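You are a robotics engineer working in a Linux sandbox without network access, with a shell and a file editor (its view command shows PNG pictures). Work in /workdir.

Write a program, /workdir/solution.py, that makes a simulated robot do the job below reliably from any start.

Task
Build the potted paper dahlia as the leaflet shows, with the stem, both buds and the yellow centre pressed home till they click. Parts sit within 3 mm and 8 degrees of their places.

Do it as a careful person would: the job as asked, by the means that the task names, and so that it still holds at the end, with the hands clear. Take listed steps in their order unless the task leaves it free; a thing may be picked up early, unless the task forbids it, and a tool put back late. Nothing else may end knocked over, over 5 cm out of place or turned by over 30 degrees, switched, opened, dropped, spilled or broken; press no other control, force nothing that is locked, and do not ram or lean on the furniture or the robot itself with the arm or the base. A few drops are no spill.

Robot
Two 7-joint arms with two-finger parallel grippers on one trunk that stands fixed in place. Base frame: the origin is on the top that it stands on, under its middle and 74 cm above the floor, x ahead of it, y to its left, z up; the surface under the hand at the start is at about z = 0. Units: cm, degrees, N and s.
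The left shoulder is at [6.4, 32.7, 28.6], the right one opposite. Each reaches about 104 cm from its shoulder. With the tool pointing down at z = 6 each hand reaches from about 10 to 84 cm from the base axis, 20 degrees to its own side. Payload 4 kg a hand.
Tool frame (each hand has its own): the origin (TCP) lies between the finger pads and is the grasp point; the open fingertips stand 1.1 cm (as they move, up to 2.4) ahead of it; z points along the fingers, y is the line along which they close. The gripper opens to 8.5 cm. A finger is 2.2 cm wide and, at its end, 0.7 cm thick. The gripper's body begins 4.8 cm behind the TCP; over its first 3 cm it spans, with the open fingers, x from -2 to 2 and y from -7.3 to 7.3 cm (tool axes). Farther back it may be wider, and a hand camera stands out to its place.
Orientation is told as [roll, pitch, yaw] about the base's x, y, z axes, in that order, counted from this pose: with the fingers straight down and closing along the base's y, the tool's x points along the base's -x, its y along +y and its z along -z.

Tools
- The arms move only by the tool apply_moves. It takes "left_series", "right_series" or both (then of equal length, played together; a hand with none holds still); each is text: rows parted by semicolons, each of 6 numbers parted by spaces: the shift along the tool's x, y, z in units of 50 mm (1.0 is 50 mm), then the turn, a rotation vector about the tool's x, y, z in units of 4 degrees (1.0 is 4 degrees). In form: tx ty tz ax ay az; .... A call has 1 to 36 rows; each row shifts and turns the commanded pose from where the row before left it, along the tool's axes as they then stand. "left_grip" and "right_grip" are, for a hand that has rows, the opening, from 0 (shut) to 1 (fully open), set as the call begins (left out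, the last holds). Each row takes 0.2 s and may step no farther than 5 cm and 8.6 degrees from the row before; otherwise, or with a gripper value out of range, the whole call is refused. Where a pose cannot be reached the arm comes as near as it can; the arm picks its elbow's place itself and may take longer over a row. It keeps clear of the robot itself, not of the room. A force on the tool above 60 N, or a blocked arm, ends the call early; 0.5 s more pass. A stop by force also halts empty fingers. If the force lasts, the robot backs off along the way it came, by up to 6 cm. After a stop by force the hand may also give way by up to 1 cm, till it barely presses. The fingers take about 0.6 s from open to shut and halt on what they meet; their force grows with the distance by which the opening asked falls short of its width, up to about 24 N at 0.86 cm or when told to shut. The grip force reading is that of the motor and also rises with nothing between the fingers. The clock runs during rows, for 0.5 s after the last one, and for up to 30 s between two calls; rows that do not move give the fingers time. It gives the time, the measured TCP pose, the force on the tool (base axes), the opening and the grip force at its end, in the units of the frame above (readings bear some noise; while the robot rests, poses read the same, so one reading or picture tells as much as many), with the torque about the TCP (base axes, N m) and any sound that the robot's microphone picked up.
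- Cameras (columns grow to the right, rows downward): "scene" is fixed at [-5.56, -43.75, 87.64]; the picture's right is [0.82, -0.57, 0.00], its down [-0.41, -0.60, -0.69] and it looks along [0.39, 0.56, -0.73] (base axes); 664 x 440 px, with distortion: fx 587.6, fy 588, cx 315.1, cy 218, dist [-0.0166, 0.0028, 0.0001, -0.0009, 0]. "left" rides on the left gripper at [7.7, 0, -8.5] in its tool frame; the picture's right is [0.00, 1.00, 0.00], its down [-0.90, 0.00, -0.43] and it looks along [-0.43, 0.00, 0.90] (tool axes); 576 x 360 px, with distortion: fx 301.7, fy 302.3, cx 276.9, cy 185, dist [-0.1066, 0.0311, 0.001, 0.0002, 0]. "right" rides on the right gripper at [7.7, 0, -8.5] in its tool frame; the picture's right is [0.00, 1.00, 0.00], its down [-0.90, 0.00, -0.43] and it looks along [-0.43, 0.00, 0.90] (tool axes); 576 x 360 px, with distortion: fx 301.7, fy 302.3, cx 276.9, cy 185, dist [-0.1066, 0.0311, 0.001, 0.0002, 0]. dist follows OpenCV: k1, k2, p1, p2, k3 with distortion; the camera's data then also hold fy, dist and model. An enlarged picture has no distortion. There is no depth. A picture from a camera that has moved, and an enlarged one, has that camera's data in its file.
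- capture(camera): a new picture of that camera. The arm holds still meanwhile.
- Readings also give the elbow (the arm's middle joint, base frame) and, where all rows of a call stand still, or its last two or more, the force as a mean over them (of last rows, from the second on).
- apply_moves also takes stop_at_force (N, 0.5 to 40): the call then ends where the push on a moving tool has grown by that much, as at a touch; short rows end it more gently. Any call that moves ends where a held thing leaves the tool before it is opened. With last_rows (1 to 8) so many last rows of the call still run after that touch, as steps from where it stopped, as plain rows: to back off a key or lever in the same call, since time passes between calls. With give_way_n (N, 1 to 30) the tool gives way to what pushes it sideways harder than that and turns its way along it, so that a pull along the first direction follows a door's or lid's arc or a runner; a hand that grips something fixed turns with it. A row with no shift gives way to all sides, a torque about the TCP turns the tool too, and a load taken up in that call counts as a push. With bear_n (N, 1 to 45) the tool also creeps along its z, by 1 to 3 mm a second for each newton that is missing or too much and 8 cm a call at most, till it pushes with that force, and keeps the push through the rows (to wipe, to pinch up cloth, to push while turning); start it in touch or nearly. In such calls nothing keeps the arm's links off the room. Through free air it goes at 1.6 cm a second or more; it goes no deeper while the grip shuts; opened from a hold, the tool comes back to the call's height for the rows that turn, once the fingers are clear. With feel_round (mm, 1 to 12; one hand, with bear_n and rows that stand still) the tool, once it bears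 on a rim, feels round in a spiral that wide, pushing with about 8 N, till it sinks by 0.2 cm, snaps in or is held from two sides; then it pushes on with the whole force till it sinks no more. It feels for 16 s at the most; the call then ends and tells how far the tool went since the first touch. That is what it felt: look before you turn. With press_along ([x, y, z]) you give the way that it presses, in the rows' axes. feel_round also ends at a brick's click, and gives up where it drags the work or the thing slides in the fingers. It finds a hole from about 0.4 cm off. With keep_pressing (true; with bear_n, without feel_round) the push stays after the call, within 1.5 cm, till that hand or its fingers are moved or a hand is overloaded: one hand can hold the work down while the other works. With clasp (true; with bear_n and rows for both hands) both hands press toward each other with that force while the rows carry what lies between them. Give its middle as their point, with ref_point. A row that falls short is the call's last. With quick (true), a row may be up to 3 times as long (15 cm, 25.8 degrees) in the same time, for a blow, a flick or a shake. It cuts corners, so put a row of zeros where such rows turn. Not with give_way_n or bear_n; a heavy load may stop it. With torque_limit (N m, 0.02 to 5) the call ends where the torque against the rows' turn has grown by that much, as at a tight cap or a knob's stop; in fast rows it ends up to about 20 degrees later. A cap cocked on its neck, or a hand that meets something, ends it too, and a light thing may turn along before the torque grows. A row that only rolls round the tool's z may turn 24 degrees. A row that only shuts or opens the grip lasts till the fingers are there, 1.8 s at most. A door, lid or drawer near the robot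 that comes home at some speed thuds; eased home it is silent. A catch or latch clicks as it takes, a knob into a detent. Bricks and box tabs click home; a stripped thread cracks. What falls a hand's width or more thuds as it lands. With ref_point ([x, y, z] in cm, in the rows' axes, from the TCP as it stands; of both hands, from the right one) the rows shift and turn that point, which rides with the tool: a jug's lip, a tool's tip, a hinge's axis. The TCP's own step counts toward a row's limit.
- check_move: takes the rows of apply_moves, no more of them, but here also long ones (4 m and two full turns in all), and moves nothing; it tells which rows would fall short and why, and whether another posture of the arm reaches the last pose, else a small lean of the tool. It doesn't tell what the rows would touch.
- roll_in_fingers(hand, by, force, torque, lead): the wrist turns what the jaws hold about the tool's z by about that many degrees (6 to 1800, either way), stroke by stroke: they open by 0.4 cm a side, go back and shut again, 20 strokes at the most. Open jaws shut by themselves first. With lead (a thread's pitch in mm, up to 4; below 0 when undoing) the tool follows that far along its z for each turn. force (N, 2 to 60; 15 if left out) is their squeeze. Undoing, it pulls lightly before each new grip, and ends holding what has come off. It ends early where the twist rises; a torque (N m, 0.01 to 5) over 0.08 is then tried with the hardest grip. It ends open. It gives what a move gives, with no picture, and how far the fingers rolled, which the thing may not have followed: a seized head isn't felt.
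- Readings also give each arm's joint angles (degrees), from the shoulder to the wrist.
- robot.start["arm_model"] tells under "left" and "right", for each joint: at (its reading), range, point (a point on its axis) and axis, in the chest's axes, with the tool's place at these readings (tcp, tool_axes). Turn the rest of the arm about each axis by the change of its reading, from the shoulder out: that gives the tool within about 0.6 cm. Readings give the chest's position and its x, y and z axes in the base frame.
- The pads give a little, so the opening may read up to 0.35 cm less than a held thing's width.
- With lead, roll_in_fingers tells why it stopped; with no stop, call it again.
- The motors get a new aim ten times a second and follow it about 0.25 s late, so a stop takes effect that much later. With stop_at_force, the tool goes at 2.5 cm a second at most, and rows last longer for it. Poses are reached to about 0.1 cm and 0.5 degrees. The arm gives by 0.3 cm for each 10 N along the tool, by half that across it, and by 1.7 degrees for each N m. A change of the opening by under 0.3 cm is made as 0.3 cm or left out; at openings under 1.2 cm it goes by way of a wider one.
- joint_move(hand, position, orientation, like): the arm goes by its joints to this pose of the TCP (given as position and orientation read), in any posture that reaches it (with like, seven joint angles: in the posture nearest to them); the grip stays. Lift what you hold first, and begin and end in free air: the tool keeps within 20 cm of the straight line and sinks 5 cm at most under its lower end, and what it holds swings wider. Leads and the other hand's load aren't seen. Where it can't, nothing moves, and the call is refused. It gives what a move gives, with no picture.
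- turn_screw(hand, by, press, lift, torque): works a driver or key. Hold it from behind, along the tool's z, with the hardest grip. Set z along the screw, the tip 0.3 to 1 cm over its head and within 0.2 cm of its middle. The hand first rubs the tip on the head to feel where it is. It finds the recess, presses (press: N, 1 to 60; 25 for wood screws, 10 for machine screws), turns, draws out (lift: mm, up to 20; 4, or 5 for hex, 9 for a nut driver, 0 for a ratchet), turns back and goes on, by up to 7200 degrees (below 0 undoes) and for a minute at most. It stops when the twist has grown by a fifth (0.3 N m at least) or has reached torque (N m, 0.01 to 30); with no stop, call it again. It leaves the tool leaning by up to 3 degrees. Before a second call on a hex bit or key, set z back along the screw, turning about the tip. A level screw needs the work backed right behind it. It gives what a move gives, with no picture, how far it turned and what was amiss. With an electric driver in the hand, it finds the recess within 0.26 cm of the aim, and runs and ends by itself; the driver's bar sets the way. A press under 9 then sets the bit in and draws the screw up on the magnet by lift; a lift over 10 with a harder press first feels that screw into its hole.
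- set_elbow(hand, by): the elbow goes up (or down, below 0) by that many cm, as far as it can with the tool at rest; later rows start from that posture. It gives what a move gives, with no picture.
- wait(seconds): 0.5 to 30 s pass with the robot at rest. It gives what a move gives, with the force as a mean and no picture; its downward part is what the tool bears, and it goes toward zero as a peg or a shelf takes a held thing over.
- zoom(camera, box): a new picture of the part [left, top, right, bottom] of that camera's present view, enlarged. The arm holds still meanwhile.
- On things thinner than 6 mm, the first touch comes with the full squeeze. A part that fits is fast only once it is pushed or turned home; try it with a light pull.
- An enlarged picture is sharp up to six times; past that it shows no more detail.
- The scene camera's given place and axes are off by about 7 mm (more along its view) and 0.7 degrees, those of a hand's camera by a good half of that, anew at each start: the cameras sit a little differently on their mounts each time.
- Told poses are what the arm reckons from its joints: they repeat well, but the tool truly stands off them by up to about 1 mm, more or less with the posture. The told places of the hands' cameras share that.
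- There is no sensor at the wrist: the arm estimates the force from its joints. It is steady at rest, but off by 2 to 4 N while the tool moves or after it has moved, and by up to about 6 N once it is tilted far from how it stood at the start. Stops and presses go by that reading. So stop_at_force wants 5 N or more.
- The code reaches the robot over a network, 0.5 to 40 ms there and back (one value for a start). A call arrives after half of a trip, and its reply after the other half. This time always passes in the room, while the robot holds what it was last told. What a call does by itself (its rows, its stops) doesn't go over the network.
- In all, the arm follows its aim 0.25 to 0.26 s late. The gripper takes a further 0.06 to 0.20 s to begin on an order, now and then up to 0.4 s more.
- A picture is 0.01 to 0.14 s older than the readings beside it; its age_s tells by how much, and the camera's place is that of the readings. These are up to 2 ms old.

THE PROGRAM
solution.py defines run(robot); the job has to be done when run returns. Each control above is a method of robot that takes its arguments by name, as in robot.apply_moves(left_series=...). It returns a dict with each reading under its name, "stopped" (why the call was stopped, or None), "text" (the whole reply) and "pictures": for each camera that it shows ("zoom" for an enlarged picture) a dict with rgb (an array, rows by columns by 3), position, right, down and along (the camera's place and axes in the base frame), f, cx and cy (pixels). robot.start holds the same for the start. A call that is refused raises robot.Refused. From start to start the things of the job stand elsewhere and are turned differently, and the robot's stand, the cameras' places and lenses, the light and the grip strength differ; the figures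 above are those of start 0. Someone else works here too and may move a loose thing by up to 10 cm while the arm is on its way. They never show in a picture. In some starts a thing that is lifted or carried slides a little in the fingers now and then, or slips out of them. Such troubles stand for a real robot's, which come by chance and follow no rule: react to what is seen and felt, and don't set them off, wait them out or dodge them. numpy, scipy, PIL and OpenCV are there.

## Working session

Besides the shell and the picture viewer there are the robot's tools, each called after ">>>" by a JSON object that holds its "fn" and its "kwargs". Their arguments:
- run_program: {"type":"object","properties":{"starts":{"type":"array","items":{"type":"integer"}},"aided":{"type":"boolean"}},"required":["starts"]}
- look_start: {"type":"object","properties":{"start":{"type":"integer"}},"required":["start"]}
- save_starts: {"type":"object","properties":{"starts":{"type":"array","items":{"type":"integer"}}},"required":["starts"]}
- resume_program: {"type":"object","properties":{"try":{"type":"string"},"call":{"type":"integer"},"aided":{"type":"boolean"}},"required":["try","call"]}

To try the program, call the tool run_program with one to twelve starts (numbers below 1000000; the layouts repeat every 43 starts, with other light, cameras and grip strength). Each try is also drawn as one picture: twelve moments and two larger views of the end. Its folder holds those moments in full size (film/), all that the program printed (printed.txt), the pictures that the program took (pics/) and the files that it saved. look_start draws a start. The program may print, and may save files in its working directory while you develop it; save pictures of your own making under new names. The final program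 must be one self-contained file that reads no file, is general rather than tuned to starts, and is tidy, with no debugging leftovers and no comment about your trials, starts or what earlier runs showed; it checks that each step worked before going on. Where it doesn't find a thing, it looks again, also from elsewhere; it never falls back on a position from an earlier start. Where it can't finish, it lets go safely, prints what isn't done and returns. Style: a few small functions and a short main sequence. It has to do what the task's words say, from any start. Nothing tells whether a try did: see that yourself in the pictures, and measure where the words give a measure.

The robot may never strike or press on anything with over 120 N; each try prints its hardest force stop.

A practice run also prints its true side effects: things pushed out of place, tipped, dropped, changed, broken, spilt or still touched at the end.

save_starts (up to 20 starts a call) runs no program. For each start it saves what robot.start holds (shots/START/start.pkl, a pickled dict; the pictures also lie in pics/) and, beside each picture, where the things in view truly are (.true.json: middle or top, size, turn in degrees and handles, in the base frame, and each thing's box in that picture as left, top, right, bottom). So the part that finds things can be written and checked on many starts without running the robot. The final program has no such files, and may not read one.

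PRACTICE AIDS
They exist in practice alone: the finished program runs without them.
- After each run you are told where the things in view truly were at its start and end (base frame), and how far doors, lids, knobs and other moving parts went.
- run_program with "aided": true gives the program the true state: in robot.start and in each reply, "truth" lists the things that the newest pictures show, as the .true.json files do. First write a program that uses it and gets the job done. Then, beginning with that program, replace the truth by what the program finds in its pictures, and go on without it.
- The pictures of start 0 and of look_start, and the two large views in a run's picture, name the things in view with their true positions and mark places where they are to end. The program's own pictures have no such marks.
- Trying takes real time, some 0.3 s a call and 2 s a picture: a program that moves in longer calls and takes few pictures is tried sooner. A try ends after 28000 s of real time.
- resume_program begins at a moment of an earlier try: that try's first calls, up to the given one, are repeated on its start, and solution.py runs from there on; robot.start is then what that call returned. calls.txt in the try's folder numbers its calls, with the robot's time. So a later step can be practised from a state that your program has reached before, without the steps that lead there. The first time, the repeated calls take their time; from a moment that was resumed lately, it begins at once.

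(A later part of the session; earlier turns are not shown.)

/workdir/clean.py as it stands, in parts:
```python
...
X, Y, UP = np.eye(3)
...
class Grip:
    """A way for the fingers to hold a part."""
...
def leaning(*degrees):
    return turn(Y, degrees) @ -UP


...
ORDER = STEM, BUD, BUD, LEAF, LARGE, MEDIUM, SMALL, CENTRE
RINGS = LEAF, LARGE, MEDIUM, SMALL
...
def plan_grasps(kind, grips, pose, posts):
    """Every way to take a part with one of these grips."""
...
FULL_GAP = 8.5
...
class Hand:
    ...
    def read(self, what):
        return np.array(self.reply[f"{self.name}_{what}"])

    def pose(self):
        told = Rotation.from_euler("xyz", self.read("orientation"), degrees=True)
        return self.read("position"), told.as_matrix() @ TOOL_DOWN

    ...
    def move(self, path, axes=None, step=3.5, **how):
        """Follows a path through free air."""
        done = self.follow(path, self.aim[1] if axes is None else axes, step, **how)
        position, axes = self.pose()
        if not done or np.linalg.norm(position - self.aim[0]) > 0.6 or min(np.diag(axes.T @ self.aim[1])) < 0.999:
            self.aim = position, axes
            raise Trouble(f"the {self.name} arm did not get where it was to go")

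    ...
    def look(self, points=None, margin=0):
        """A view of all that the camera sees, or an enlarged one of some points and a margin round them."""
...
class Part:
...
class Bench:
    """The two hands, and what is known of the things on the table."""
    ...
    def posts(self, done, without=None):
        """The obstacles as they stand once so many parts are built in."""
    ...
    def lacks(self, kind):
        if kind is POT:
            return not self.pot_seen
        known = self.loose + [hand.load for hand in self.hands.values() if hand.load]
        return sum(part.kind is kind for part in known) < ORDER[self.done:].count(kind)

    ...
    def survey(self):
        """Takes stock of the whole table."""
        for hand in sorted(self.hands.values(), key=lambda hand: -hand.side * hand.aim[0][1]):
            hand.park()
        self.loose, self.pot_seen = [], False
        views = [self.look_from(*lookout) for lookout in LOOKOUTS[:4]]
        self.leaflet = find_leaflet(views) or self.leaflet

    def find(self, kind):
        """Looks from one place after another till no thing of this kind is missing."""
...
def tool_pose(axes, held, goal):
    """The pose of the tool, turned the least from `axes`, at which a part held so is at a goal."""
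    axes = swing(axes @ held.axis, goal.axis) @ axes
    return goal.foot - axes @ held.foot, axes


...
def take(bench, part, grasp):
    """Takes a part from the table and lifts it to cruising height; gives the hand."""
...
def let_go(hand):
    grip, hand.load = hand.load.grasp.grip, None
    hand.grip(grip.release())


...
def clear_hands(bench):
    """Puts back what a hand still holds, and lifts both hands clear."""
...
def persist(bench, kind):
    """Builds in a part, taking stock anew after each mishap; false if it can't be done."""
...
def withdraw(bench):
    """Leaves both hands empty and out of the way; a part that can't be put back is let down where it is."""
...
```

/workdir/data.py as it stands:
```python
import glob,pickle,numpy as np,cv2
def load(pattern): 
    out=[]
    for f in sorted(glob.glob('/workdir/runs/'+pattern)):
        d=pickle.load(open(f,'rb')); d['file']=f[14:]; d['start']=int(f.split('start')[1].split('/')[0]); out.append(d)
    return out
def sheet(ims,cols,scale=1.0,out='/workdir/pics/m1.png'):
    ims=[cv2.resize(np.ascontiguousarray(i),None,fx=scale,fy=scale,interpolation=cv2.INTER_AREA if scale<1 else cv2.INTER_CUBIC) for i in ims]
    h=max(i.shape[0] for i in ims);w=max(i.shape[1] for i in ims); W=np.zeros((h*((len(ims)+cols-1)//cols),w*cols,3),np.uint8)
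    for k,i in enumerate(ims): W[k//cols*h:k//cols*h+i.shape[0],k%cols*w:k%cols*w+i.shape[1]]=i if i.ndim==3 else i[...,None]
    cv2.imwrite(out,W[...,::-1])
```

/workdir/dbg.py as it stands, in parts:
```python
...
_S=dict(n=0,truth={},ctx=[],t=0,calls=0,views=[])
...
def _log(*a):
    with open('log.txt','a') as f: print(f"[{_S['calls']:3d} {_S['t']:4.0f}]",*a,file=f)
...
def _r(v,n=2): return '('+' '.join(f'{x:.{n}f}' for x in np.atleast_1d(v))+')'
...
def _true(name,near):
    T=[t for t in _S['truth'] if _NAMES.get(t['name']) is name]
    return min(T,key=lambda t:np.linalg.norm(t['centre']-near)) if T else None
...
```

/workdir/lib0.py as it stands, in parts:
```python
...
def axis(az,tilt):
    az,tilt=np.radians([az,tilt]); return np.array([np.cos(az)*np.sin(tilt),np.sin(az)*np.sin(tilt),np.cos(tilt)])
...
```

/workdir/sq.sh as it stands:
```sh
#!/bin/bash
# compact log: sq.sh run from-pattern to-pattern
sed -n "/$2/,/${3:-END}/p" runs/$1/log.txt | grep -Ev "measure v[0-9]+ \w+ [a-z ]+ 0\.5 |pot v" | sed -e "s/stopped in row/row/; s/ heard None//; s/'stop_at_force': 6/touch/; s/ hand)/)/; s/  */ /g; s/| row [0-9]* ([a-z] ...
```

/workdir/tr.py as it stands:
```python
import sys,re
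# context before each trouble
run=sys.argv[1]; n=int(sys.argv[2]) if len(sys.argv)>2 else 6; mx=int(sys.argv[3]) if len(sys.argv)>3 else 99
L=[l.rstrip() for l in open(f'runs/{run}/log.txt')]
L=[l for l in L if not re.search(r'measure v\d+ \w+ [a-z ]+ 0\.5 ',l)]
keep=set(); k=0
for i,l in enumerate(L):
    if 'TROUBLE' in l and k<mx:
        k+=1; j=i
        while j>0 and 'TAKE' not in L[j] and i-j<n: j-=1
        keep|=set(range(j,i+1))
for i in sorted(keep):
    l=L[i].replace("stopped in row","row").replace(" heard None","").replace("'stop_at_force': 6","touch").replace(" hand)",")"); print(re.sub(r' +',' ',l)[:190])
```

```bash
cd /workdir && cat > t37.py <<'E'
import re,glob,numpy as np
rows=[]
for run in sorted(glob.glob('runs/04[128]_*'))+sorted(glob.glob('runs/050_*')):
    L=open(run+'/log.txt').read().split('\n')
    for i,l in enumerate(L):
        if 'TAKE medium' in l:
            seg=[]
            for x in L[i+1:]:
                if 'TAKE' in x: break
                seg.append(x)
            g=[re.search(r'\[ *\d+ +(\d+)\] grip v(\d+) ([a-z ]+) q (\S+) F (\S+) gap (\S+) at \((\S+) (\S+) (\S+)\) lean \((\S+) (\S+)\)',x) for x in seg]; g=[m for m in g if m]
            if not g: continue
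            left=[x for x in seg if 'left the tool' in x]
            rows.append((float(g[0][6]),f"{run[5:]:14s} lean {l.split('lean ')[1].split()[0]:4s} side {l.split()[5] if 0 else re.search(r'ring (-?1)',l)[1]:2s} "+' | '.join(f't {m[1]} F {m[5]} gap {m[6]} z {m[9]} l {m[10]}' for m in g[:2])+('  LEFT t '+left[0][5:9] if left else '')))
            break
for r in sorted(rows): print(r[1])
E
python t37.py
```

```text
042_start2073  lean -0   side -1 t 422 F 33.0 gap 1.64 z 1.97 l -1.0 | t 430 F 33.1 gap 1.64 z 1.96 l -0.9
050_start22    lean -0   side -1 t 1156 F 32.9 gap 1.64 z 1.98 l -1.0
041_start1032  lean -0   side 1  t 430 F 31.2 gap 1.65 z 1.93 l -0.9 | t 445 F 30.9 gap 1.65 z 1.95 l -1.2
048_start3048  lean 16   side -1 t 468 F 34.9 gap 1.65 z 2.24 l 18.4 | t 480 F 35.2 gap 1.65 z 2.27 l 18.3
041_start1064  lean 16   side 1  t 462 F 30.9 gap 1.67 z 1.84 l 15.7 | t 476 F 31.4 gap 1.67 z 1.87 l 15.7
042_start2065  lean -0   side -1 t 522 F 24.7 gap 1.67 z 1.92 l -1.0  LEFT t  531
042_start2081  lean -0   side 1  t 433 F 45.1 gap 1.67 z 1.94 l -0.8 | t 451 F 44.9 gap 1.67 z 1.92 l -1.0
042_start2106  lean -0   side -1 t 508 F 24.0 gap 1.67 z 1.92 l -1.2 | t 524 F 24.4 gap 1.67 z 1.91 l -1.1
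048_start3016  lean -16  side 1  t 500 F 33.8 gap 1.67 z 1.42 l -21.9 | t 515 F 33.4 gap 1.67 z 1.42 l -21.9
048_start3028  lean -0   side -1 t 481 F 31.8 gap 1.67 z 1.94 l -0.8 | t 498 F 31.7 gap 1.67 z 1.93 l -0.6
041_start1068  lean -0   side 1  t 510 F 40.4 gap 1.68 z 1.96 l -0.7 | t 522 F 39.4 gap 1.68 z 1.96 l -0.6
048_start3012  lean -0   side -1 t 533 F 42.1 gap 1.68 z 1.94 l -0.5 | t 546 F 41.9 gap 1.68 z 1.95 l -0.7
048_start3033  lean -40  side -1 t 527 F 20.2 gap 1.68 z 1.54 l -38.0 | t 542 F 20.1 gap 1.68 z 1.57 l -37.9
050_start26    lean -16  side 1  t 1021 F 29.1 gap 1.68 z 1.70 l -16.9
050_start8     lean -0   side -1 t 495 F 31.9 gap 1.68 z 2.00 l -1.0
041_start1036  lean -0   side -1 t 559 F 27.7 gap 1.69 z 1.91 l -0.4  LEFT t  573
048_start3024  lean -0   side -1 t 426 F 22.4 gap 1.69 z 1.99 l -0.7 | t 442 F 22.5 gap 1.69 z 2.00 l -0.5
048_start3036  lean -0   side -1 t 466 F 22.2 gap 1.72 z 1.92 l -1.1  LEFT t  481
041_start1040  lean -0   side -1 t 433 F 22.0 gap 1.73 z 1.95 l -0.8 | t 448 F 21.8 gap 1.67 z 1.93 l -0.6
041_start1072  lean 16   side 1  t 375 F 35.7 gap 1.73 z 1.91 l 15.9 | t 389 F 35.7 gap 1.73 z 1.94 l 15.5
041_start1056  lean -0   side -1 t 443 F 37.3 gap 1.75 z 1.95 l -1.2 | t 455 F 37.5 gap 1.75 z 1.95 l -1.2
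048_start3040  lean -0   side 1  t 416 F 20.6 gap 1.75 z 2.00 l -1.2 | t 434 F 20.7 gap 1.75 z 2.01 l -0.9
050_start6     lean -0   side 1  t 599 F 37.9 gap 1.75 z 1.98 l -0.3
041_start1044  lean -0   side 1  t 539 F 23.8 gap 1.76 z 1.95 l -0.4 | t 559 F 23.6 gap 1.76 z 1.98 l -0.6
041_start1060  lean -0   side -1 t 423 F 37.8 gap 1.76 z 1.93 l -0.6 | t 434 F 37.0 gap 1.76 z 1.94 l -0.8
041_start1073  lean -0   side -1 t 450 F 27.7 gap 1.76 z 1.98 l -1.4 | t 461 F 27.6 gap 1.76 z 1.98 l -1.4
042_start2069  lean -32  side -1 t 629 F 29.7 gap 1.76 z 1.55 l -34.5 | t 643 F 29.3 gap 1.76 z 1.56 l -34.3
042_start2077  lean -0   side 1  t 403 F 23.0 gap 1.76 z 1.94 l -0.9 | t 417 F 22.6 gap 1.72 z 1.97 l -1.3
048_start3025  lean -0   side -1 t 406 F 42.4 gap 1.76 z 1.96 l -0.7 | t 423 F 42.1 gap 1.76 z 1.97 l -0.7
048_start3032  lean -0   side -1 t 578 F 20.7 gap 1.76 z 1.96 l -0.7 | t 590 F 21.1 gap 1.76 z 1.98 l -0.6
050_start18    lean -0   side -1 t 584 F 30.6 gap 1.76 z 1.99 l -0.7
050_start30    lean -0   side 1  t 542 F 38.3 gap 1.76 z 2.00 l -0.7
048_start3020  lean -0   side -1 t 446 F 36.8 gap 1.77 z 1.94 l -0.9 | t 463 F 37.0 gap 1.77 z 1.95 l -0.9
050_start0     lean -16  side 1  t 882 F 23.8 gap 1.77 z 1.75 l -17.1
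041_start1048  lean -0   side 1  t 457 F 32.7 gap 1.79 z 1.95 l -1.4 | t 469 F 32.8 gap 1.77 z 1.97 l -1.4
042_start2101  lean -0   side -1 t 481 F 32.7 gap 1.79 z 1.96 l -0.9 | t 494 F 32.5 gap 1.79 z 1.96 l -1.0
050_start14    lean -0   side -1 t 422 F 35.8 gap 1.79 z 1.98 l -0.9
041_start1052  lean -0   side -1 t 470 F 44.6 gap 1.8 z 1.98 l -1.1 | t 485 F 44.3 gap 1.8 z 2.00 l -1.0
042_start2085  lean -16  side -1 t 507 F 40.8 gap 1.8 z 1.67 l -18.5 | t 518 F 40.9 gap 1.76 z 1.60 l -19.7
042_start2089  lean -0   side 1  t 372 F 22.7 gap 1.8 z 1.95 l -0.9 | t 383 F 22.9 gap 1.8 z 1.96 l -1.0
042_start2093  lean -0   side -1 t 461 F 39.4 gap 1.8 z 1.94 l -1.0 | t 474 F 39.6 gap 1.8 z 1.93 l -1.4
042_start2097  lean -16  side -1 t 419 F 22.7 gap 1.8 z 1.59 l -17.9 | t 430 F 22.8 gap 1.8 z 1.58 l -18.0
042_start2103  lean -0   side 1  t 413 F 26.9 gap 1.8 z 1.98 l -0.9 | t 429 F 26.7 gap 1.8 z 1.99 l -0.4
048_start3044  lean -0   side 1  t 399 F 23.1 gap 1.8 z 1.99 l -1.2 | t 411 F 22.7 gap 1.8 z 1.99 l -1.3
050_start1     lean -0   side -1 t 1111 F 30.8 gap 1.8 z 2.00 l -1.0
050_start34    lean -0   side 1  t 612 F 27.1 gap 1.81 z 1.96 l -1.2
```

```bash
cd /workdir && sed -n '255,270p' runs/042_start2065/calls.txt | cut -c1-260; echo; sed -n '286,299p' runs/041_start1036/calls.txt | cut -c1-260; echo; sed -n '236,249p' runs/048_start3036/calls.txt | cut -c1-260; ls runs/048_start3036 | grep -v '^v'
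```

```text
255 509.4 s zoom
256 510.7 s apply_moves
257 510.7 s zoom
258 511.8 s apply_moves
259 513.3 s apply_moves
260 515.6 s apply_moves
261 516.4 s apply_moves
262 517.5 s apply_moves
263 518.6 s apply_moves
264 521.5 s apply_moves
265 521.6 s zoom
266 529.4 s joint_move
267 530.6 s apply_moves
268 531.8 s apply_moves
269 537.9 s joint_move
270 543.6 s joint_move

286 550.9 s apply_moves
287 553.1 s apply_moves
288 553.8 s apply_moves
289 555.0 s apply_moves
290 556.1 s apply_moves
291 559.0 s apply_moves
292 559.0 s zoom
293 567.8 s joint_move
294 569.0 s apply_moves
295 569.7 s apply_moves
296 571.5 s apply_moves
297 572.8 s apply_moves
298 574.0 s apply_moves
299 581.7 s joint_move

236 462.6 s apply_moves
237 465.6 s apply_moves
238 465.6 s zoom
239 473.1 s joint_move
240 474.2 s apply_moves
241 474.9 s apply_moves
242 476.6 s apply_moves
243 477.9 s apply_moves
244 477.9 s zoom
245 479.4 s apply_moves
246 480.7 s apply_moves
247 481.8 s apply_moves
248 487.8 s joint_move
249 493.5 s joint_move
bench247.pkl
bench267.pkl
bench286.pkl
bench306.pkl
bench325.pkl
bench345.pkl
calls.txt
film
film.png
fits.pkl
log.txt
pics
printed.txt
solution.py
```

>>> {"fn": "run_program", "kwargs": {"starts": [3036,1036,2065,3024,3048,2097]}}

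```text
start 3036: the program ran to its end; ended at 679 s after 341 calls; force stops 0; side effects: none; picture: runs/052_start3036/film.png
truly, at the start (base frame, cm): plaster-filled pot middle [25.7, 9.4, 3.8], turned -72.0 degrees; leaf ring middle [16.4, 49.4, 0.7], turned -87.0 degrees; large petal ring middle [18.9, -10.9, 1.3], turned 19.0 degrees; medium petal ring middle [31.9, 26.2, 1.6], turned -105.0 degrees; small petal ring middle [13.0, 22.2, 1.6], turned -78.0 degrees; dahlia stem middle [35.7, -9.4, 8.6], turned -91.0 degrees; dahlia bud middle [39.7, 9.7, 0.8], turned 138.0 degrees; dahlia bud middle [36.6, -23.6, 0.8], turned -138.0 degrees; dahlia centre middle [46.4, 0.1, 1.0], turned -152.0 degrees; leaflet middle [60.3, 4.8, 13.3], turned -92.0 degrees; drilled block middle [35.7, -9.4, 1.4], turned -91.0 degrees
truly, at the end (base frame, cm): plaster-filled pot middle [25.7, 9.4, 3.8], turned -72.0 degrees; leaf ring middle [25.7, 9.0, 15.2], turned -82.0 degrees; large petal ring middle [25.8, 9.4, 17.2], turned -21.0 degrees; medium petal ring middle [25.9, 9.5, 18.8], turned 21.0 degrees; small petal ring middle [25.7, 9.4, 20.2], turned 179.0 degrees; dahlia stem middle [25.7, 9.4, 13.3], turned 85.0 degrees; dahlia bud middle [24.8, 12.3, 8.8], turned 44.0 degrees; dahlia bud middle [26.7, 6.6, 8.8], turned -41.0 degrees; dahlia centre middle [25.7, 9.4, 21.5], turned 72.0 degrees
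the leaf ring slipped out of the fingers

start 1036: the program ran to its end; ended at 660 s after 331 calls; force stops 0; side effects: none; picture: runs/052_start1036/film.png
truly, at the start (base frame, cm): plaster-filled pot middle [35.4, 11.1, 3.8], turned -146.0 degrees; leaf ring middle [22.7, 31.2, 0.7], turned 87.0 degrees; large petal ring middle [17.2, -14.9, 1.3], turned 165.0 degrees; medium petal ring middle [19.0, 2.3, 1.6], turned 10.0 degrees; small petal ring middle [39.6, 27.6, 1.6], turned -175.0 degrees; dahlia stem middle [39.6, -15.5, 8.6], turned -86.0 degrees; dahlia bud middle [37.9, -3.5, 0.8], turned -11.0 degrees; dahlia bud middle [35.5, -32.7, 0.8], turned 40.0 degrees; dahlia centre middle [46.2, -1.0, 1.0], turned -47.0 degrees; drilled block middle [39.6, -15.5, 1.4], turned -86.0 degrees; leaflet middle [66.4, -3.9, 13.3], turned -90.0 degrees; ribbon reel middle [63.5, 51.5, 1.1], turned -90.0 degrees; crepe fold middle [72.0, 50.0, 1.8], turned -89.0 degrees
truly, at the end (base frame, cm): plaster-filled pot middle [35.4, 11.1, 3.8], turned -146.0 degrees; leaf ring middle [35.2, 10.7, 15.2], turned -127.0 degrees; large petal ring middle [35.3, 11.2, 17.2], turned 120.0 degrees; medium petal ring middle [35.5, 11.0, 18.8], turned -29.0 degrees; small petal ring middle [35.4, 11.1, 20.2], turned 35.0 degrees; dahlia stem middle [35.4, 11.1, 13.3], turned -43.0 degrees; dahlia bud middle [37.9, 12.8, 8.8], turned 61.0 degrees; dahlia bud middle [32.9, 9.4, 8.8], turned -149.0 degrees; dahlia centre middle [35.4, 11.1, 21.5], turned 180.0 degrees

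start 2065: the program ran to its end; ended at 653 s after 326 calls; force stops 0; side effects: none; picture: runs/052_start2065/film.png
truly, at the start (base frame, cm): plaster-filled pot middle [28.8, -5.4, 3.8], turned 57.0 degrees; leaf ring middle [47.4, 39.8, 0.7], turned 97.0 degrees; large petal ring middle [22.1, -36.5, 1.3], turned -95.0 degrees; medium petal ring middle [39.2, 18.2, 1.6], turned -6.0 degrees; small petal ring middle [15.4, 6.8, 1.6], turned 116.0 degrees; dahlia stem middle [42.5, -25.0, 8.6], turned -90.0 degrees; dahlia bud middle [53.7, -1.4, 0.8], turned 102.0 degrees; dahlia bud middle [50.9, -19.2, 0.8], turned 9.0 degrees; dahlia centre middle [46.8, -2.3, 1.0], turned 64.0 degrees; drilled block middle [42.5, -25.0, 1.4], turned -90.0 degrees; leaflet middle [67.4, 4.4, 13.3], turned -92.0 degrees; dye tub middle [72.0, -41.5, 2.7], turned -115.0 degrees; dye tub middle [74.0, -36.0, 2.7], turned -80.0 degrees
truly, at the end (base frame, cm): plaster-filled pot middle [28.9, -5.4, 3.8], turned 58.0 degrees; leaf ring middle [28.8, -5.0, 15.2], turned 103.0 degrees; large petal ring middle [28.8, -5.5, 17.2], turned -125.0 degrees; medium petal ring middle [29.0, -5.4, 18.8], turned -7.0 degrees; small petal ring middle [28.9, -5.3, 20.2], turned 114.0 degrees; dahlia stem middle [28.9, -5.4, 13.3], turned 135.0 degrees; dahlia bud middle [27.3, -7.9, 8.8], turned -89.0 degrees; dahlia bud middle [30.5, -2.8, 8.8], turned 31.0 degrees; dahlia centre middle [28.9, -5.4, 21.5], turned 74.0 degrees

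start 3024: the program ran to its end; ended at 569 s after 308 calls; force stops 0; side effects: none; picture: runs/052_start3024/film.png
truly, at the start (base frame, cm): plaster-filled pot middle [17.6, 11.2, 3.8], turned 11.0 degrees; leaf ring middle [29.5, 48.1, 0.7], turned -1.0 degrees; large petal ring middle [19.2, -15.8, 1.3], turned -156.0 degrees; medium petal ring middle [25.5, 28.5, 1.6], turned -141.0 degrees; small petal ring middle [43.4, 33.8, 1.6], turned 167.0 degrees; dahlia stem middle [37.0, -13.3, 8.6], turned -102.0 degrees; dahlia bud middle [50.5, -19.4, 0.8], turned 6.0 degrees; dahlia bud middle [51.9, -11.9, 0.8], turned 28.0 degrees; dahlia centre middle [28.8, 7.9, 1.0], turned -37.0 degrees; drilled block middle [37.0, -13.3, 1.4], turned -102.0 degrees; leaflet middle [66.0, 16.0, 13.3], turned -93.0 degrees; dye tub middle [72.0, -26.5, 2.7], turned -115.0 degrees; dye tub middle [74.0, -21.0, 2.7], turned -80.0 degrees
truly, at the end (base frame, cm): plaster-filled pot middle [17.6, 11.3, 3.8], turned 11.0 degrees; leaf ring middle [17.6, 10.9, 15.2], turned -98.0 degrees; large petal ring middle [17.7, 11.3, 17.2], turned 37.0 degrees; medium petal ring middle [17.7, 11.2, 18.8], turned -24.0 degrees; small petal ring middle [17.6, 11.3, 20.2], turned 165.0 degrees; dahlia stem middle [17.6, 11.3, 13.3], turned -18.0 degrees; dahlia bud middle [20.6, 11.8, 8.8], turned 37.0 degrees; dahlia bud middle [14.7, 10.7, 8.8], turned -124.0 degrees; dahlia centre middle [17.6, 11.3, 21.5], turned 62.0 degrees

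start 3048: the program ran to its end; ended at 615 s after 305 calls; force stops 0; side effects: none; picture: runs/052_start3048/film.png
truly, at the start (base frame, cm): plaster-filled pot middle [40.7, 3.2, 3.8], turned -89.0 degrees; leaf ring middle [32.8, 34.6, 0.7], turned -110.0 degrees; large petal ring middle [19.6, -8.0, 1.3], turned -108.0 degrees; medium petal ring middle [34.1, 16.5, 1.6], turned 92.0 degrees; small petal ring middle [19.9, 14.5, 1.6], turned -80.0 degrees; dahlia stem middle [37.5, -20.0, 8.6], turned -90.0 degrees; dahlia bud middle [28.9, -33.2, 0.8], turned -80.0 degrees; dahlia bud middle [43.8, -25.2, 0.8], turned 142.0 degrees; dahlia centre middle [25.0, 5.4, 1.0], turned -158.0 degrees; drilled block middle [37.5, -20.0, 1.4], turned -90.0 degrees; leaflet middle [63.8, 0.2, 13.3], turned -92.0 degrees; dye tub middle [69.0, -31.0, 2.7], turned -80.0 degrees; dye tub middle [67.0, -36.5, 2.7], turned -115.0 degrees; plaster tub middle [68.0, -48.0, 4.0], turned -90.0 degrees
truly, at the end (base frame, cm): plaster-filled pot middle [40.7, 3.2, 3.8], turned -89.0 degrees; leaf ring middle [40.6, 2.8, 15.2], turned -113.0 degrees; large petal ring middle [40.6, 3.2, 17.2], turned -158.0 degrees; medium petal ring middle [40.7, 3.3, 18.8], turned 81.0 degrees; small petal ring middle [40.7, 3.2, 20.2], turned 115.0 degrees; dahlia stem middle [40.7, 3.2, 13.3], turned -75.0 degrees; dahlia bud middle [40.8, 0.2, 8.8], turned -42.0 degrees; dahlia centre middle [40.7, 3.2, 21.5], turned -167.0 degrees

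start 2097: the program ran to its end; ended at 838 s after 431 calls; force stops 0; side effects: none; picture: runs/052_start2097/film.png
truly, at the start (base frame, cm): plaster-filled pot middle [13.7, 18.6, 3.8], turned -9.0 degrees; leaf ring middle [42.4, 38.4, 0.7], turned -86.0 degrees; large petal ring middle [15.1, -4.6, 1.3], turned -12.0 degrees; medium petal ring middle [30.7, 20.6, 1.6], turned 178.0 degrees; small petal ring middle [41.8, 15.6, 1.6], turned 128.0 degrees; dahlia stem middle [40.0, -14.0, 8.6], turned -77.0 degrees; dahlia bud middle [31.1, -21.7, 0.8], turned 91.0 degrees; dahlia bud middle [34.2, 0.5, 0.8], turned -79.0 degrees; dahlia centre middle [54.4, -11.9, 1.0], turned -89.0 degrees; drilled block middle [40.0, -14.0, 1.4], turned -77.0 degrees; leaflet middle [67.4, 18.8, 13.3], turned -86.0 degrees; dye tub middle [72.0, -26.5, 2.7], turned -115.0 degrees; dye tub middle [74.0, -21.0, 2.7], turned -80.0 degrees
truly, at the end (base frame, cm): plaster-filled pot middle [13.8, 18.6, 3.8], turned -9.0 degrees; leaf ring middle [13.9, 18.3, 15.2], turned -66.0 degrees; large petal ring middle [13.8, 18.5, 17.2], turned -56.0 degrees; medium petal ring middle [13.8, 18.5, 18.8], turned -98.0 degrees; small petal ring middle [13.8, 18.6, 20.2], turned -70.0 degrees; dahlia stem middle [13.8, 18.6, 13.3], turned -40.0 degrees; dahlia bud middle [10.8, 19.1, 8.8], turned -144.0 degrees; dahlia bud middle [16.7, 18.2, 8.8], turned -164.0 degrees; dahlia centre middle [13.8, 18.6, 21.5], turned -47.0 degrees
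the bud slipped out of the fingers
the large ring is no longer where it was
the small ring is nowhere to be seen
```

```bash
cd /workdir; for s in 3036 2097; do echo == $s; python tr.py 052_start$s 7; done; echo; for s in 3024 3048 2097; do echo == $s; grep -c snap runs/052_start$s/log.txt; ./sq.sh 052_start$s "TAKE centre" | tail -12; done
```

```text
== 3036
[157 281] TAKE leaf ring -1 cost 4.8 width 1.8 lean -32 (16.6 49.1 3.0)
[161 295] measure v57 right leaf ring 0.3 q 0.45 mid (16.45 49.82 0.67) tilt 0 az -180
[163 296] measure v58 right leaf ring 0.15 q 0.46 mid (16.43 49.81 0.67) tilt 0 az -180
[166 301] right {touch} (16.70 49.40 3.15) F (-0 -0 0) gap 2.4 | row 9 (right): FORCE
[168 303] shut gap 1.68 force 23.7 at (16.66 49.45 3.11) F (0 -1 3)
[169 304] right {} (17.68 47.45 6.30) F (-2 -1 -1) gap 0.0 | row 3 (right): the held thing left the tool
[169 304] TROUBLE take the leaf ring slipped out of the fingers
== 2097
[ 82 108] TAKE bud -1 cost 1.4 width 2.45 lean -76 (35.7 1.9 2.7)
[ 85 122] measure v50 right bud 0.3 q 0.49 mid (34.25 0.61 0.78) tilt 79 az -135
[ 87 123] measure v51 right bud 0.15 q 0.49 mid (34.21 0.57 0.77) tilt 79 az -135
[ 92 130] squeezed gap 2.35 force 13.4
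[ 95 133] grip v52 bud q 0.54 F 13.9 gap 2.35 at (-0.05 -0.01 1.63) lean (-76.1 0.5) tilt 79
[ 96 136] right {} (32.64 3.49 37.03) F (-0 2 0) gap 1.63 heard thud | stopped (right): the held thing left the tool
[ 96 136] TROUBLE carry the bud slipped out of the fingers
[206 348] TAKE large ring -1 cost 1.3 width 1.8 lean -16 (14.7 -4.8 3.3)
[209 359] measure v84 right large ring 0.3 q 0.46 mid (14.80 -4.63 1.39) tilt 0 az -180
[211 360] measure v85 right large ring 0.15 q 0.06 mid (14.96 -4.76 1.39) tilt 0 az -180
[211 360] TROUBLE take the large ring is no longer where it was
[276 489] grip v107 medium ring q 0.40 F 22.4 gap 1.75 at (-0.12 0.00 1.99) lean (-1.9 0.1) tilt 2
[278 495] carried cost 0.1 (13.7 18.8 20.6)
[283 500] seat v108 q 0.36 (13.83 18.73 17.20) moved (0.14 -0.03 0.00)
[284 500] grip v109 medium ring q 0.45 F 22.7 gap 1.75 at (-0.11 0.00 1.98) lean (-1.8 0.0) tilt 0
[286 509] entered (0.01 0.04 -0.03)
[317 594] pot v123 (13.80 17.47 0.00) (0.99 -0.15 0.00) q 0.27
[338 643] pot v138 (13.55 18.58 0.00) (0.98 -0.22 0.00) q 0.26
[352 683] TROUBLE build_in the small ring is nowhere to be seen

== 3024
4
[279 512] TAKE centre 1 cost 10.6 width 2.2 lean -78 (32.5 5.3 2.8)
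[282 528] measure v87 left centre 0.3 q 0.46 mid (33.92 6.32 1.06) tilt 84 az 22
[284 529] measure v88 left centre 0.15 q 0.43 mid (33.88 6.29 1.09) tilt 84 az 22
[288 534] shut gap 2.2 force 23.7 at (32.57 5.47 2.90) F (-1 -1 0)
[291 538] grip v89 centre q 0.49 F 23.5 gap 2.2 at (-0.63 0.00 1.73) lean (-75.4 0.4) tilt 81
[293 544] carried cost 1.7 (18.7 12.4 23.2)
[296 548] seat v90 q 0.35 (17.61 11.27 20.00) moved (0.03 -0.06 0.00) 
[297 548] grip v91 centre q 0.38 F 23.7 gap 2.12 at (-0.72 0.06 1.78) lean (-77.4 13.3) tilt 13
[299 553] entered (-0.01 0.04 0.26)
[303 560] left {touch} (18.57 11.99 24.51) F (-2 3 2) gap 0.0 
[304 562] left {'bear_n': 18} (18.48 11.94 24.32) F (-1 1 18) gap 0.0 heard snap | None
[308 570] END real 719 cpu 70 pictures 91
== 3048
4
[275 542] TAKE centre 1 cost 1.5 width 2.2 lean -78 (47.5 24.6 2.8)
[279 559] measure v79 left centre 0.3 q 0.46 mid (45.96 23.91 1.03) tilt 84 az -157
[281 561] measure v80 left centre 0.15 q 0.45 mid (45.89 23.86 1.02) tilt 84 az -157
[285 566] shut gap 2.2 force 37.3 at (47.22 24.44 2.81) F (0 0 2)
[288 570] grip v81 centre q 0.41 F 37.6 gap 2.2 at (-0.54 0.00 1.58) lean (-74.0 -1.7) tilt 80
[290 578] carried cost 0.1 (39.6 2.6 23.2)
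[293 582] seat v82 q 0.34 (40.80 3.30 20.00) moved (0.05 0.03 0.00) 
[294 582] grip v83 centre q 0.42 F 38.2 gap 2.2 at (-0.50 0.00 1.51) lean (-73.7 -1.9) tilt 0
[296 586] entered (-0.03 0.01 0.30)
[300 594] left {touch} (39.82 2.88 24.54) F (2 1 -2) gap 0.0 
[301 596] left {'bear_n': 18} (39.95 2.92 24.29) F (3 1 18) gap 0.0 heard snap | None
[305 615] END real 791 cpu 65 pictures 83
== 2097
4
[403 789] measure v164 right centre 0.3 q 0.48 mid (54.31 -11.58 1.03) tilt 84 az -89
[405 790] measure v165 right centre 0.15 q 0.49 mid (54.32 -11.67 1.04) tilt 84 az -89
[409 795] shut gap 2.21 force 23.0 at (54.31 -10.21 2.83) F (-0 1 -0)
[412 799] grip v166 centre q 0.46 F 23.1 gap 2.21 at (-0.56 0.00 1.76) lean (-78.3 0.3) tilt 84
[414 806] carried cost 0.0 (15.0 17.8 23.1)
[417 809] seat v167 q 0.38 (13.56 18.67 20.00) moved (-0.05 0.05 0.00) 
[418 809] grip v168 centre q 0.40 F 23.2 gap 2.16 at (-0.64 0.01 1.57) lean (-73.9 -1.0) tilt 4
[420 814] entered (-0.01 -0.01 0.25)
[424 822] right {touch} (14.48 18.20 24.47) F (-0 3 4) gap 0.0 
[425 824] right {'bear_n': 18} (14.30 18.31 24.24) F (-1 3 18) gap 0.0 | None
[427 828] right {'bear_n': 24} (14.32 18.34 24.15) F (-1 1 24) gap 0.0 heard snap | None
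[431 838] END real 1020 cpu 111 pictures 168
```

```bash
cd /workdir && sed -n '/large ring is no longer/,/TAKE small/p' runs/052_start2097/log.txt | grep -E "small|TROUBLE|pot v" | sed 's/  */ /g' | cut -c1-140; grep -E "small ring 0.5" runs/052_start2097/log.txt | head -3
```

```text
[211 360] TROUBLE take the large ring is no longer where it was
[218 376] measure v88 left small ring 0.5 q 0.12 mid (43.14 17.85 1.60) tilt 0 az -180
[230 396] measure v96 right small ring 0.5 q 0.15 mid (74.59 -20.18 1.60) tilt 0 az -180
[294 530] measure v111 left small ring 0.5 q 0.11 mid (43.01 17.89 1.60) tilt 0 az -180
[301 544] measure v114 right small ring 0.5 q 0.14 mid (74.55 -20.22 1.60) tilt 0 az -180
[307 563] measure v117 left small ring 0.5 q 0.25 mid (42.72 17.36 1.60) tilt 0 az -180
[310 567] measure v119 left small ring 0.5 q 0.21 mid (42.78 17.20 1.60) tilt 0 az -180
[313 576] measure v121 left small ring 0.5 q 0.13 mid (42.37 18.02 1.60) tilt 0 az -180
[317 594] pot v123 (13.80 17.47 0.00) (0.99 -0.15 0.00) q 0.27
[318 594] measure v124 right small ring 0.5 q 0.15 mid (42.40 15.02 1.59) tilt 0 az -180
[319 594] measure v125 right small ring 0.5 q 0.13 mid (74.68 -19.54 1.60) tilt 0 az -180
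[320 594] measure v126 right small ring 0.5 q 0.13 mid (41.80 15.38 1.59) tilt 0 az -180
[323 600] measure v128 right small ring 0.5 q 0.14 mid (44.34 18.16 1.60) tilt 0 az -180
[326 610] measure v130 right small ring 0.5 q 0.16 mid (41.42 16.33 1.59) tilt 0 az -180
[327 610] measure v131 right small ring 0.5 q 0.17 mid (74.60 -19.98 1.59) tilt 0 az -180
[331 622] measure v133 left small ring 0.5 q 0.26 mid (42.98 16.96 1.61) tilt 0 az -180
[334 632] measure v135 left small ring 0.5 q 0.19 mid (42.54 17.63 1.60) tilt 0 az -180
[335 632] measure v136 left small ring 0.5 q 0.12 mid (43.98 14.71 1.60) tilt 0 az -180
[338 643] pot v138 (13.55 18.58 0.00) (0.98 -0.22 0.00) q 0.26
[339 643] measure v139 left small ring 0.5 q 0.12 mid (43.14 17.43 1.60) tilt 0 az -180
[342 648] measure v141 left small ring 0.5 q 0.11 mid (42.60 18.03 1.60) tilt 0 az -180
[350 680] measure v145 right small ring 0.5 q 0.11 mid (74.69 -22.39 1.60) tilt 0 az -180
[352 683] TROUBLE build_in the small ring is nowhere to be seen
[356 694] fallen v148 small ring q 0.42 mid (42.86 17.29 1.74) tilt 48 az -123
[369 719] TAKE small ring 1 cost 6.9 width 4.95 lean -24 (43.0 18.0 3.3)
[ 15   18] measure v8 left small ring 0.5 q 0.45 mid (41.72 15.49 1.60) tilt 0 az -180
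[105  151] measure v58 left small ring 0.5 q 0.11 mid (42.75 17.27 1.60) tilt 0 az -180
[115  170] measure v64 right small ring 0.5 q 0.14 mid (74.66 -20.17 1.60) tilt 0 az -180
```

```bash
cd /workdir && f(){ grep -E "EXP|TAKE|TROUBLE|PUT DOWN|fallen.* q 0\.[1-9]|carried|grip v|measure v[0-9]+ \w+ [a-z ]+ 0\.(3|15) " runs/050_start$1/log.txt | sed -n "/EXP dropped $2/,\$p" | sed 's/  */ /g' | cut -c1-150 | head -$3; }; echo 0; f 0 small 16; echo 18; f 18 small 8; echo 34; f 34 small 8; echo 4; f 4 large 24; echo 26; f 26 medium 40
```

```text
0
18
[353 735] EXP dropped small ring off 11.1 h 14.0
[353 735] TROUBLE build_in dropped on purpose
[400 857] fallen v146 small ring q 0.41 mid (25.73 17.84 1.74) tilt 48 az -179 ERR (0.03 0.24 0.04) tilt 48 yaw 104.0
[400 857] TROUBLE build_in no hand can bring the small ring to its place
[443 984] fallen v172 small ring q 0.41 mid (25.67 17.84 1.74) tilt 48 az -179 ERR (-0.03 0.24 0.04) tilt 48 yaw 104.0
[443 984] TROUBLE build_in no hand can bring the small ring to its place
[486 1109] fallen v198 small ring q 0.41 mid (25.73 17.93 1.74) tilt 48 az -179 ERR (0.03 0.33 0.04) tilt 48 yaw 104.0
[486 1109] TROUBLE build_in no hand can bring the small ring to its place
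34
[370 770] EXP dropped small ring off 9.5 h 3.5
[370 770] TROUBLE build_in dropped on purpose
[415 903] fallen v145 small ring q 0.50 mid (29.67 11.90 1.82) tilt 25 az 33 ERR (-0.23 0.00 0.02) tilt 25 yaw 57.0
[415 903] TROUBLE build_in no hand can bring the small ring to its place
[456 1024] fallen v167 small ring q 0.51 mid (29.72 11.84 1.74) tilt 25 az 34 ERR (-0.18 -0.06 -0.06) tilt 25 yaw 57.0
[456 1024] TROUBLE build_in no hand can bring the small ring to its place
[497 1142] fallen v189 small ring q 0.50 mid (29.64 11.85 1.86) tilt 25 az 33 ERR (-0.26 -0.05 0.06) tilt 25 yaw 57.0
[497 1142] TROUBLE build_in no hand can bring the small ring to its place
4
[260 482] EXP dropped large ring off 7.8 h 6.0
[260 482] TROUBLE build_in dropped on purpose
[266 504] fallen v86 large ring q 0.53 mid (48.31 -4.66 2.50) tilt 175 az -139 ERR (-0.09 -0.26 0.50) tilt 172 yaw -58.0
[281 528] TAKE large ring 1 cost 7.1 width 1.8 lean 140 (47.3 -5.3 5.9)
[285 552] measure v97 left large ring 0.3 q 0.56 mid (48.41 -4.56 2.18) tilt 174 az -144 ERR (0.01 -0.16 0.18) tilt 172 yaw -58.0
[287 553] measure v98 left large ring 0.15 q 0.53 mid (48.38 -4.53 2.16) tilt 175 az -144 ERR (-0.02 -0.13 0.16) tilt 172 yaw -58.0
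[292 560] TROUBLE take the fingers missed the large ring
[309 601] fallen v107 large ring q 0.54 mid (49.42 -4.81 2.54) tilt 173 az -139 ERR (-0.18 0.19 0.44) tilt 172 yaw -65.0
[313 606] TAKE large ring 1 cost 7.2 width 1.8 lean 148 (48.6 -5.2 6.0)
[317 631] measure v111 left large ring 0.3 q 0.57 mid (49.58 -4.98 2.28) tilt 174 az -139 ERR (-0.02 0.02 0.18) tilt 172 yaw -65.0
[319 632] measure v112 left large ring 0.15 q 0.54 mid (49.53 -5.11 2.28) tilt 175 az -136 ERR (-0.07 -0.11 0.18) tilt 172 yaw -65.0
[325 640] TROUBLE take the large ring slipped out of the fingers
[332 664] fallen v114 large ring q 0.46 mid (49.77 -5.69 2.88) tilt 174 az -159 ERR (-0.23 -0.19 0.78) tilt 172 yaw -65.0
[345 684] TAKE large ring 1 cost 9.6 width 1.8 lean 156 (49.2 -5.9 6.4)
[349 708] measure v124 left large ring 0.3 q 0.56 mid (49.96 -5.52 2.23) tilt 176 az -152 ERR (-0.04 -0.02 0.13) tilt 172 yaw -65.0
[351 709] measure v125 left large ring 0.15 q 0.50 mid (49.91 -5.60 2.19) tilt 176 az -135 ERR (-0.09 -0.10 0.09) tilt 172 yaw -65.0
[356 716] TROUBLE take the fingers missed the large ring
[374 758] fallen v135 large ring q 0.54 mid (50.47 -5.91 2.64) tilt 173 az -138 ERR (-0.23 0.09 0.54) tilt 172 yaw -69.0
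[378 763] TAKE large ring 1 cost 11.1 width 1.8 lean 140 (49.3 -6.4 6.0)
[382 788] measure v139 left large ring 0.3 q 0.58 mid (50.72 -6.03 2.25) tilt 174 az -139 ERR (0.02 -0.03 0.15) tilt 172 yaw -69.0
[384 789] measure v140 left large ring 0.15 q 0.55 mid (50.66 -6.11 2.18) tilt 174 az -140 ERR (-0.04 -0.11 0.08) tilt 172 yaw -69.0
[389 796] TROUBLE take the fingers missed the large ring
[406 836] fallen v149 large ring q 0.54 mid (50.92 -5.65 2.55) tilt 172 az -146 ERR (-0.18 0.15 0.55) tilt 172 yaw -67.0
[410 842] TAKE large ring 1 cost 11.2 width 1.8 lean 148 (50.1 -6.2 6.0)
26
[505 1031] EXP dropped medium ring off 7.8 h 5.6
[505 1031] TROUBLE build_in dropped on purpose
[511 1044] fallen v223 medium ring q 0.51 mid (30.20 -2.79 2.96) tilt 166 az -177 ERR (-0.10 0.01 0.06) tilt 161 yaw -117.0
[524 1068] TAKE medium ring -1 cost 7.1 width 1.8 lean 140 (29.9 -3.5 6.7)
[527 1076] measure v233 right medium ring 0.3 q 0.45 mid (30.24 -2.68 3.08) tilt 163 az -175 ERR (-0.06 0.12 0.18) tilt 161 yaw -117.0
[529 1078] measure v234 right medium ring 0.15 q 0.50 mid (30.24 -2.64 3.03) tilt 163 az -173 ERR (-0.06 0.16 0.13) tilt 161 yaw -117.0
[538 1096] carried cost 0.2 (38.2 26.9 7.0)
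[538 1096] PUT DOWN medium ring (40.2 27.0 6.0)
[549 1119] fallen v237 medium ring q 0.55 mid (46.97 27.21 1.00) tilt 176 az 117 ERR (0.07 0.31 -0.60) tilt 180 yaw -82.0
[549 1119] TROUBLE build_in no hand can bring the medium ring to its place
[553 1133] fallen v239 medium ring q 0.56 mid (46.96 27.29 0.98) tilt 176 az 136 ERR (0.06 0.39 -0.62) tilt 180 yaw -82.0
[566 1156] TAKE medium ring -1 cost 10.2 width 1.8 lean 140 (46.0 27.2 4.7)
[569 1170] measure v249 right medium ring 0.3 q 0.57 mid (46.81 27.05 1.59) tilt 176 az 132 ERR (-0.09 0.15 -0.01) tilt 180 yaw -82.0
[571 1172] measure v250 right medium ring 0.15 q 0.55 mid (46.89 27.03 1.69) tilt 177 az 131 ERR (-0.01 0.13 0.09) tilt 180 yaw -82.0
[575 1178] TROUBLE take the fingers missed the medium ring
[581 1199] fallen v252 medium ring q 0.54 mid (47.27 27.25 0.84) tilt 176 az 131 ERR (0.07 0.45 -0.76) tilt 180 yaw -80.0
[594 1223] TAKE medium ring -1 cost 10.5 width 1.8 lean 148 (46.6 27.2 4.6)
[597 1237] measure v261 right medium ring 0.3 q 0.57 mid (47.15 26.90 1.57) tilt 176 az 123 ERR (-0.05 0.10 -0.03) tilt 180 yaw -80.0
[599 1238] measure v262 right medium ring 0.15 q 0.55 mid (47.13 26.91 1.57) tilt 176 az 121 ERR (-0.07 0.11 -0.03) tilt 180 yaw -80.0
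[605 1248] TROUBLE take the medium ring slipped out of the fingers
[610 1265] fallen v264 medium ring q 0.55 mid (45.95 29.26 0.79) tilt 176 az 152 ERR (0.05 0.56 -0.81) tilt 180 yaw -78.0
[622 1288] TAKE medium ring -1 cost 14.2 width 1.8 lean 140 (44.9 29.1 4.4)
[625 1302] measure v272 right medium ring 0.3 q 0.57 mid (45.81 28.89 1.61) tilt 176 az 146 ERR (-0.09 0.19 0.01) tilt 180 yaw -78.0
[627 1304] measure v273 right medium ring 0.15 q 0.55 mid (45.81 28.91 1.60) tilt 177 az 144 ERR (-0.09 0.21 0.00) tilt 180 yaw -78.0
[632 1311] TROUBLE take the fingers missed the medium ring
[638 1332] fallen v275 medium ring q 0.56 mid (46.97 29.86 1.00) tilt 177 az 124 ERR (0.07 0.36 -0.60) tilt 180 yaw -78.0
[652 1358] TAKE medium ring -1 cost 14.5 width 1.8 lean 148 (46.4 29.8 4.8)
[655 1371] measure v285 right medium ring 0.3 q 0.58 mid (46.86 29.66 1.68) tilt 177 az 124 ERR (-0.04 0.16 0.08) tilt 180 yaw -78.0
[657 1372] measure v286 right medium ring 0.15 q 0.55 mid (46.85 29.66 1.67) tilt 177 az 123 ERR (-0.05 0.16 0.07) tilt 180 yaw -78.0
[667 1392] carried cost 5.9 (38.1 27.0 6.8)
[667 1392] PUT DOWN medium ring (40.2 27.0 6.0)
[669 1395] TROUBLE put_down the medium ring slipped out of the fingers
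[669 1395] EXP RESULT medium ring False
```

```bash
cd /workdir && python lv.py 050_start26 249 250 233 050_start4 97 98 111; grep -E "EXP|TROUBLE" runs/050_start0/log.txt | cut -c1-120; sed -n '/TAKE medium ring -1 cost 10.2/,/TROUBLE/p' runs/050_start26/log.txt | cut -c1-170
```

```text
[ 77  132] EXP RESULT stem True
[107  197] EXP RESULT bud True
[135  263] TROUBLE build_in the bud does not click home
[220  420] EXP RESULT bud True
[253  482] EXP RESULT leaf ring True
[272  529] EXP dropped large ring off 8.9 h 4.5
[272  529] TROUBLE build_in dropped on purpose
[299  597] TROUBLE take the fingers missed the large ring
[389  796] EXP RESULT large ring True
[394  809] TROUBLE take the medium ring is no longer where it was
[431  898] EXP dropped medium ring off 2.2 h 7.5
[431  898] TROUBLE build_in dropped on purpose
[476  981] EXP RESULT medium ring True
[499 1039] TROUBLE take the small ring is no longer where it was
[544 1166] TROUBLE take the small ring is no longer where it was
[589 1283] TROUBLE take the small ring is no longer where it was
[633 1392] TROUBLE take the small ring is no longer where it was
[678 1528] TROUBLE take the small ring is no longer where it was
[722 1650] TROUBLE take the small ring is no longer where it was
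[722 1650] EXP RESULT small ring False
[566 1156] TAKE medium ring -1 cost 10.2 width 1.8 lean 140 (46.0 27.2 4.7)
[569 1170] measure v249 right medium ring 0.3 q 0.57 mid (46.81 27.05 1.59) tilt 176 az 132 ERR (-0.09 0.15 -0.01) tilt 180 yaw -82.0
[571 1172] measure v250 right medium ring 0.15 q 0.55 mid (46.89 27.03 1.69) tilt 177 az 131 ERR (-0.01 0.13 0.09) tilt 180 yaw -82.0
[575 1178] TROUBLE take the fingers missed the medium ring
```

View /workdir/pics/m1.png

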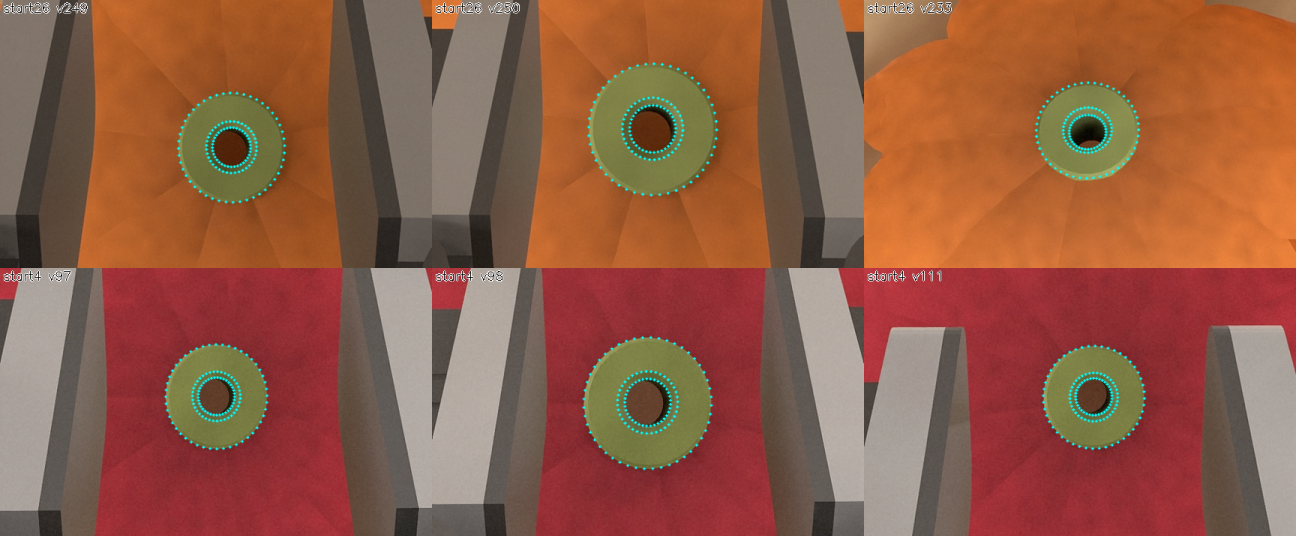

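```bash
cd /workdir && cat > mkres.py <<'E'
"""mkres.py bench.pkl [extra.py] [K=V ...]: solution.py that goes on from a saved bench"""
import sys,pickle,numpy as np
d=pickle.load(open(sys.argv[1],'rb'))
src=open('clean.py').read()+open('dbg.py').read()
src+=f'''
def resumed(robot):
    b=Bench(robot); b.done={d['done']}; b.pot=np.array({d['pot'].tolist()}); b.row=np.array({d['row'].tolist()}); b.sockets={d['sockets'] or 'set()'}
    b.leaflet={[tuple(round(float(x),2) for x in p) for p in d['leaflet']]}; b.block={[tuple(round(float(x),2) for x in p) for p in d['block']]}
    b.suspects=set(k for k in RINGS if k in ORDER[:b.done+1]); b.tried['x']=1
    return b
def _run(robot):
    bench=resumed(robot); clear_hands(bench); bench.survey()
    for kind in ORDER[bench.done:bench.done+COUNT]:
        ok=persist(bench,kind); _log('EXP RESULT',kind.name,ok)
        if not ok: break
    withdraw(bench)
COUNT=1
'''
for a in sys.argv[2:]: src+='\n'+(open(a).read() if a.endswith('.py') else a)+'\n'
open('solution.py','w').write(src)
E
cat > x12.py <<'E'
# stub grip trials: lift and put back, for several leans; then turn over
def stub(lean,depth=0.25,x=0.85):
    tips=np.sign(lean)*x*X+(0,0,2.37)
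    return Grip(0,tips+depth*leaning(lean),1.8,2.35,-leaning(lean),sink=0.5)
def _run(robot):
    bench=resumed(robot); clear_hands(bench); kind=ORDER[bench.done]
    for lean,x in TRIALS:
        try:
            if bench.lacks(kind) or not bench.loose: bench.survey(); bench.find(kind)
            part=[p for p in bench.loose if p.kind is kind][0]
            if part.pose.axis[2]>0: _log('EXP upright'); break
            g=min(plan_grasps(kind,(stub(lean,x=x),),part.pose,bench.posts(bench.done,part)),key=by_cost,default=None)
            if g is None: _log('EXP no grasp',lean); continue
            hand=take(bench,part,g); hand.look(hand.aim[0]+2*hand.aim[1][:,2],2.5); _log('EXP lifted',lean,x,'gap',hand.read('finger_gap'),'held',_r(hand.load.held.foot),f"v{_S['n']}",_true(kind,hand.aim[0])['tilt'])
            o=hand.load.origin; hand.move(g.visit.path[1:4]); position,axes=tool_pose(hand.aim[1],hand.load.held,o); hand.move(position+.6*UP,step=1.5); let_go(hand); hand.move(g.visit.path[3::-1],gap=FULL_GAP); bench.loose.append(Part(kind,o))
        except Trouble as t:
            _log('EXP failed',lean,x,t); clear_hands(bench); bench.loose=[p for p in bench.loose if p.kind is not kind]+[part]
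E
ls runs/050_start26/bench* runs/050_start4/bench* runs/050_start1/bench*; python mkres.py runs/050_start26/bench549.pkl x12.py "TRIALS=[(0,0),(8,.5),(16,.85),(16,.5),(24,.85),(24,.6),(32,.7),(-16,.6),(-24,.6),(0,0)]"
```

```text
runs/050_start1/bench202.pkl
runs/050_start1/bench267.pkl
runs/050_start1/bench330.pkl
runs/050_start1/bench483.pkl
runs/050_start1/bench549.pkl
runs/050_start26/bench207.pkl
runs/050_start26/bench308.pkl
runs/050_start26/bench338.pkl
runs/050_start26/bench369.pkl
runs/050_start26/bench405.pkl
runs/050_start26/bench505.pkl
runs/050_start26/bench549.pkl
runs/050_start26/bench56.pkl
runs/050_start26/bench575.pkl
runs/050_start26/bench605.pkl
runs/050_start26/bench632.pkl
runs/050_start26/bench669.pkl
runs/050_start4/bench191.pkl
runs/050_start4/bench260.pkl
runs/050_start4/bench292.pkl
runs/050_start4/bench325.pkl
runs/050_start4/bench356.pkl
runs/050_start4/bench389.pkl
runs/050_start4/bench421.pkl
```

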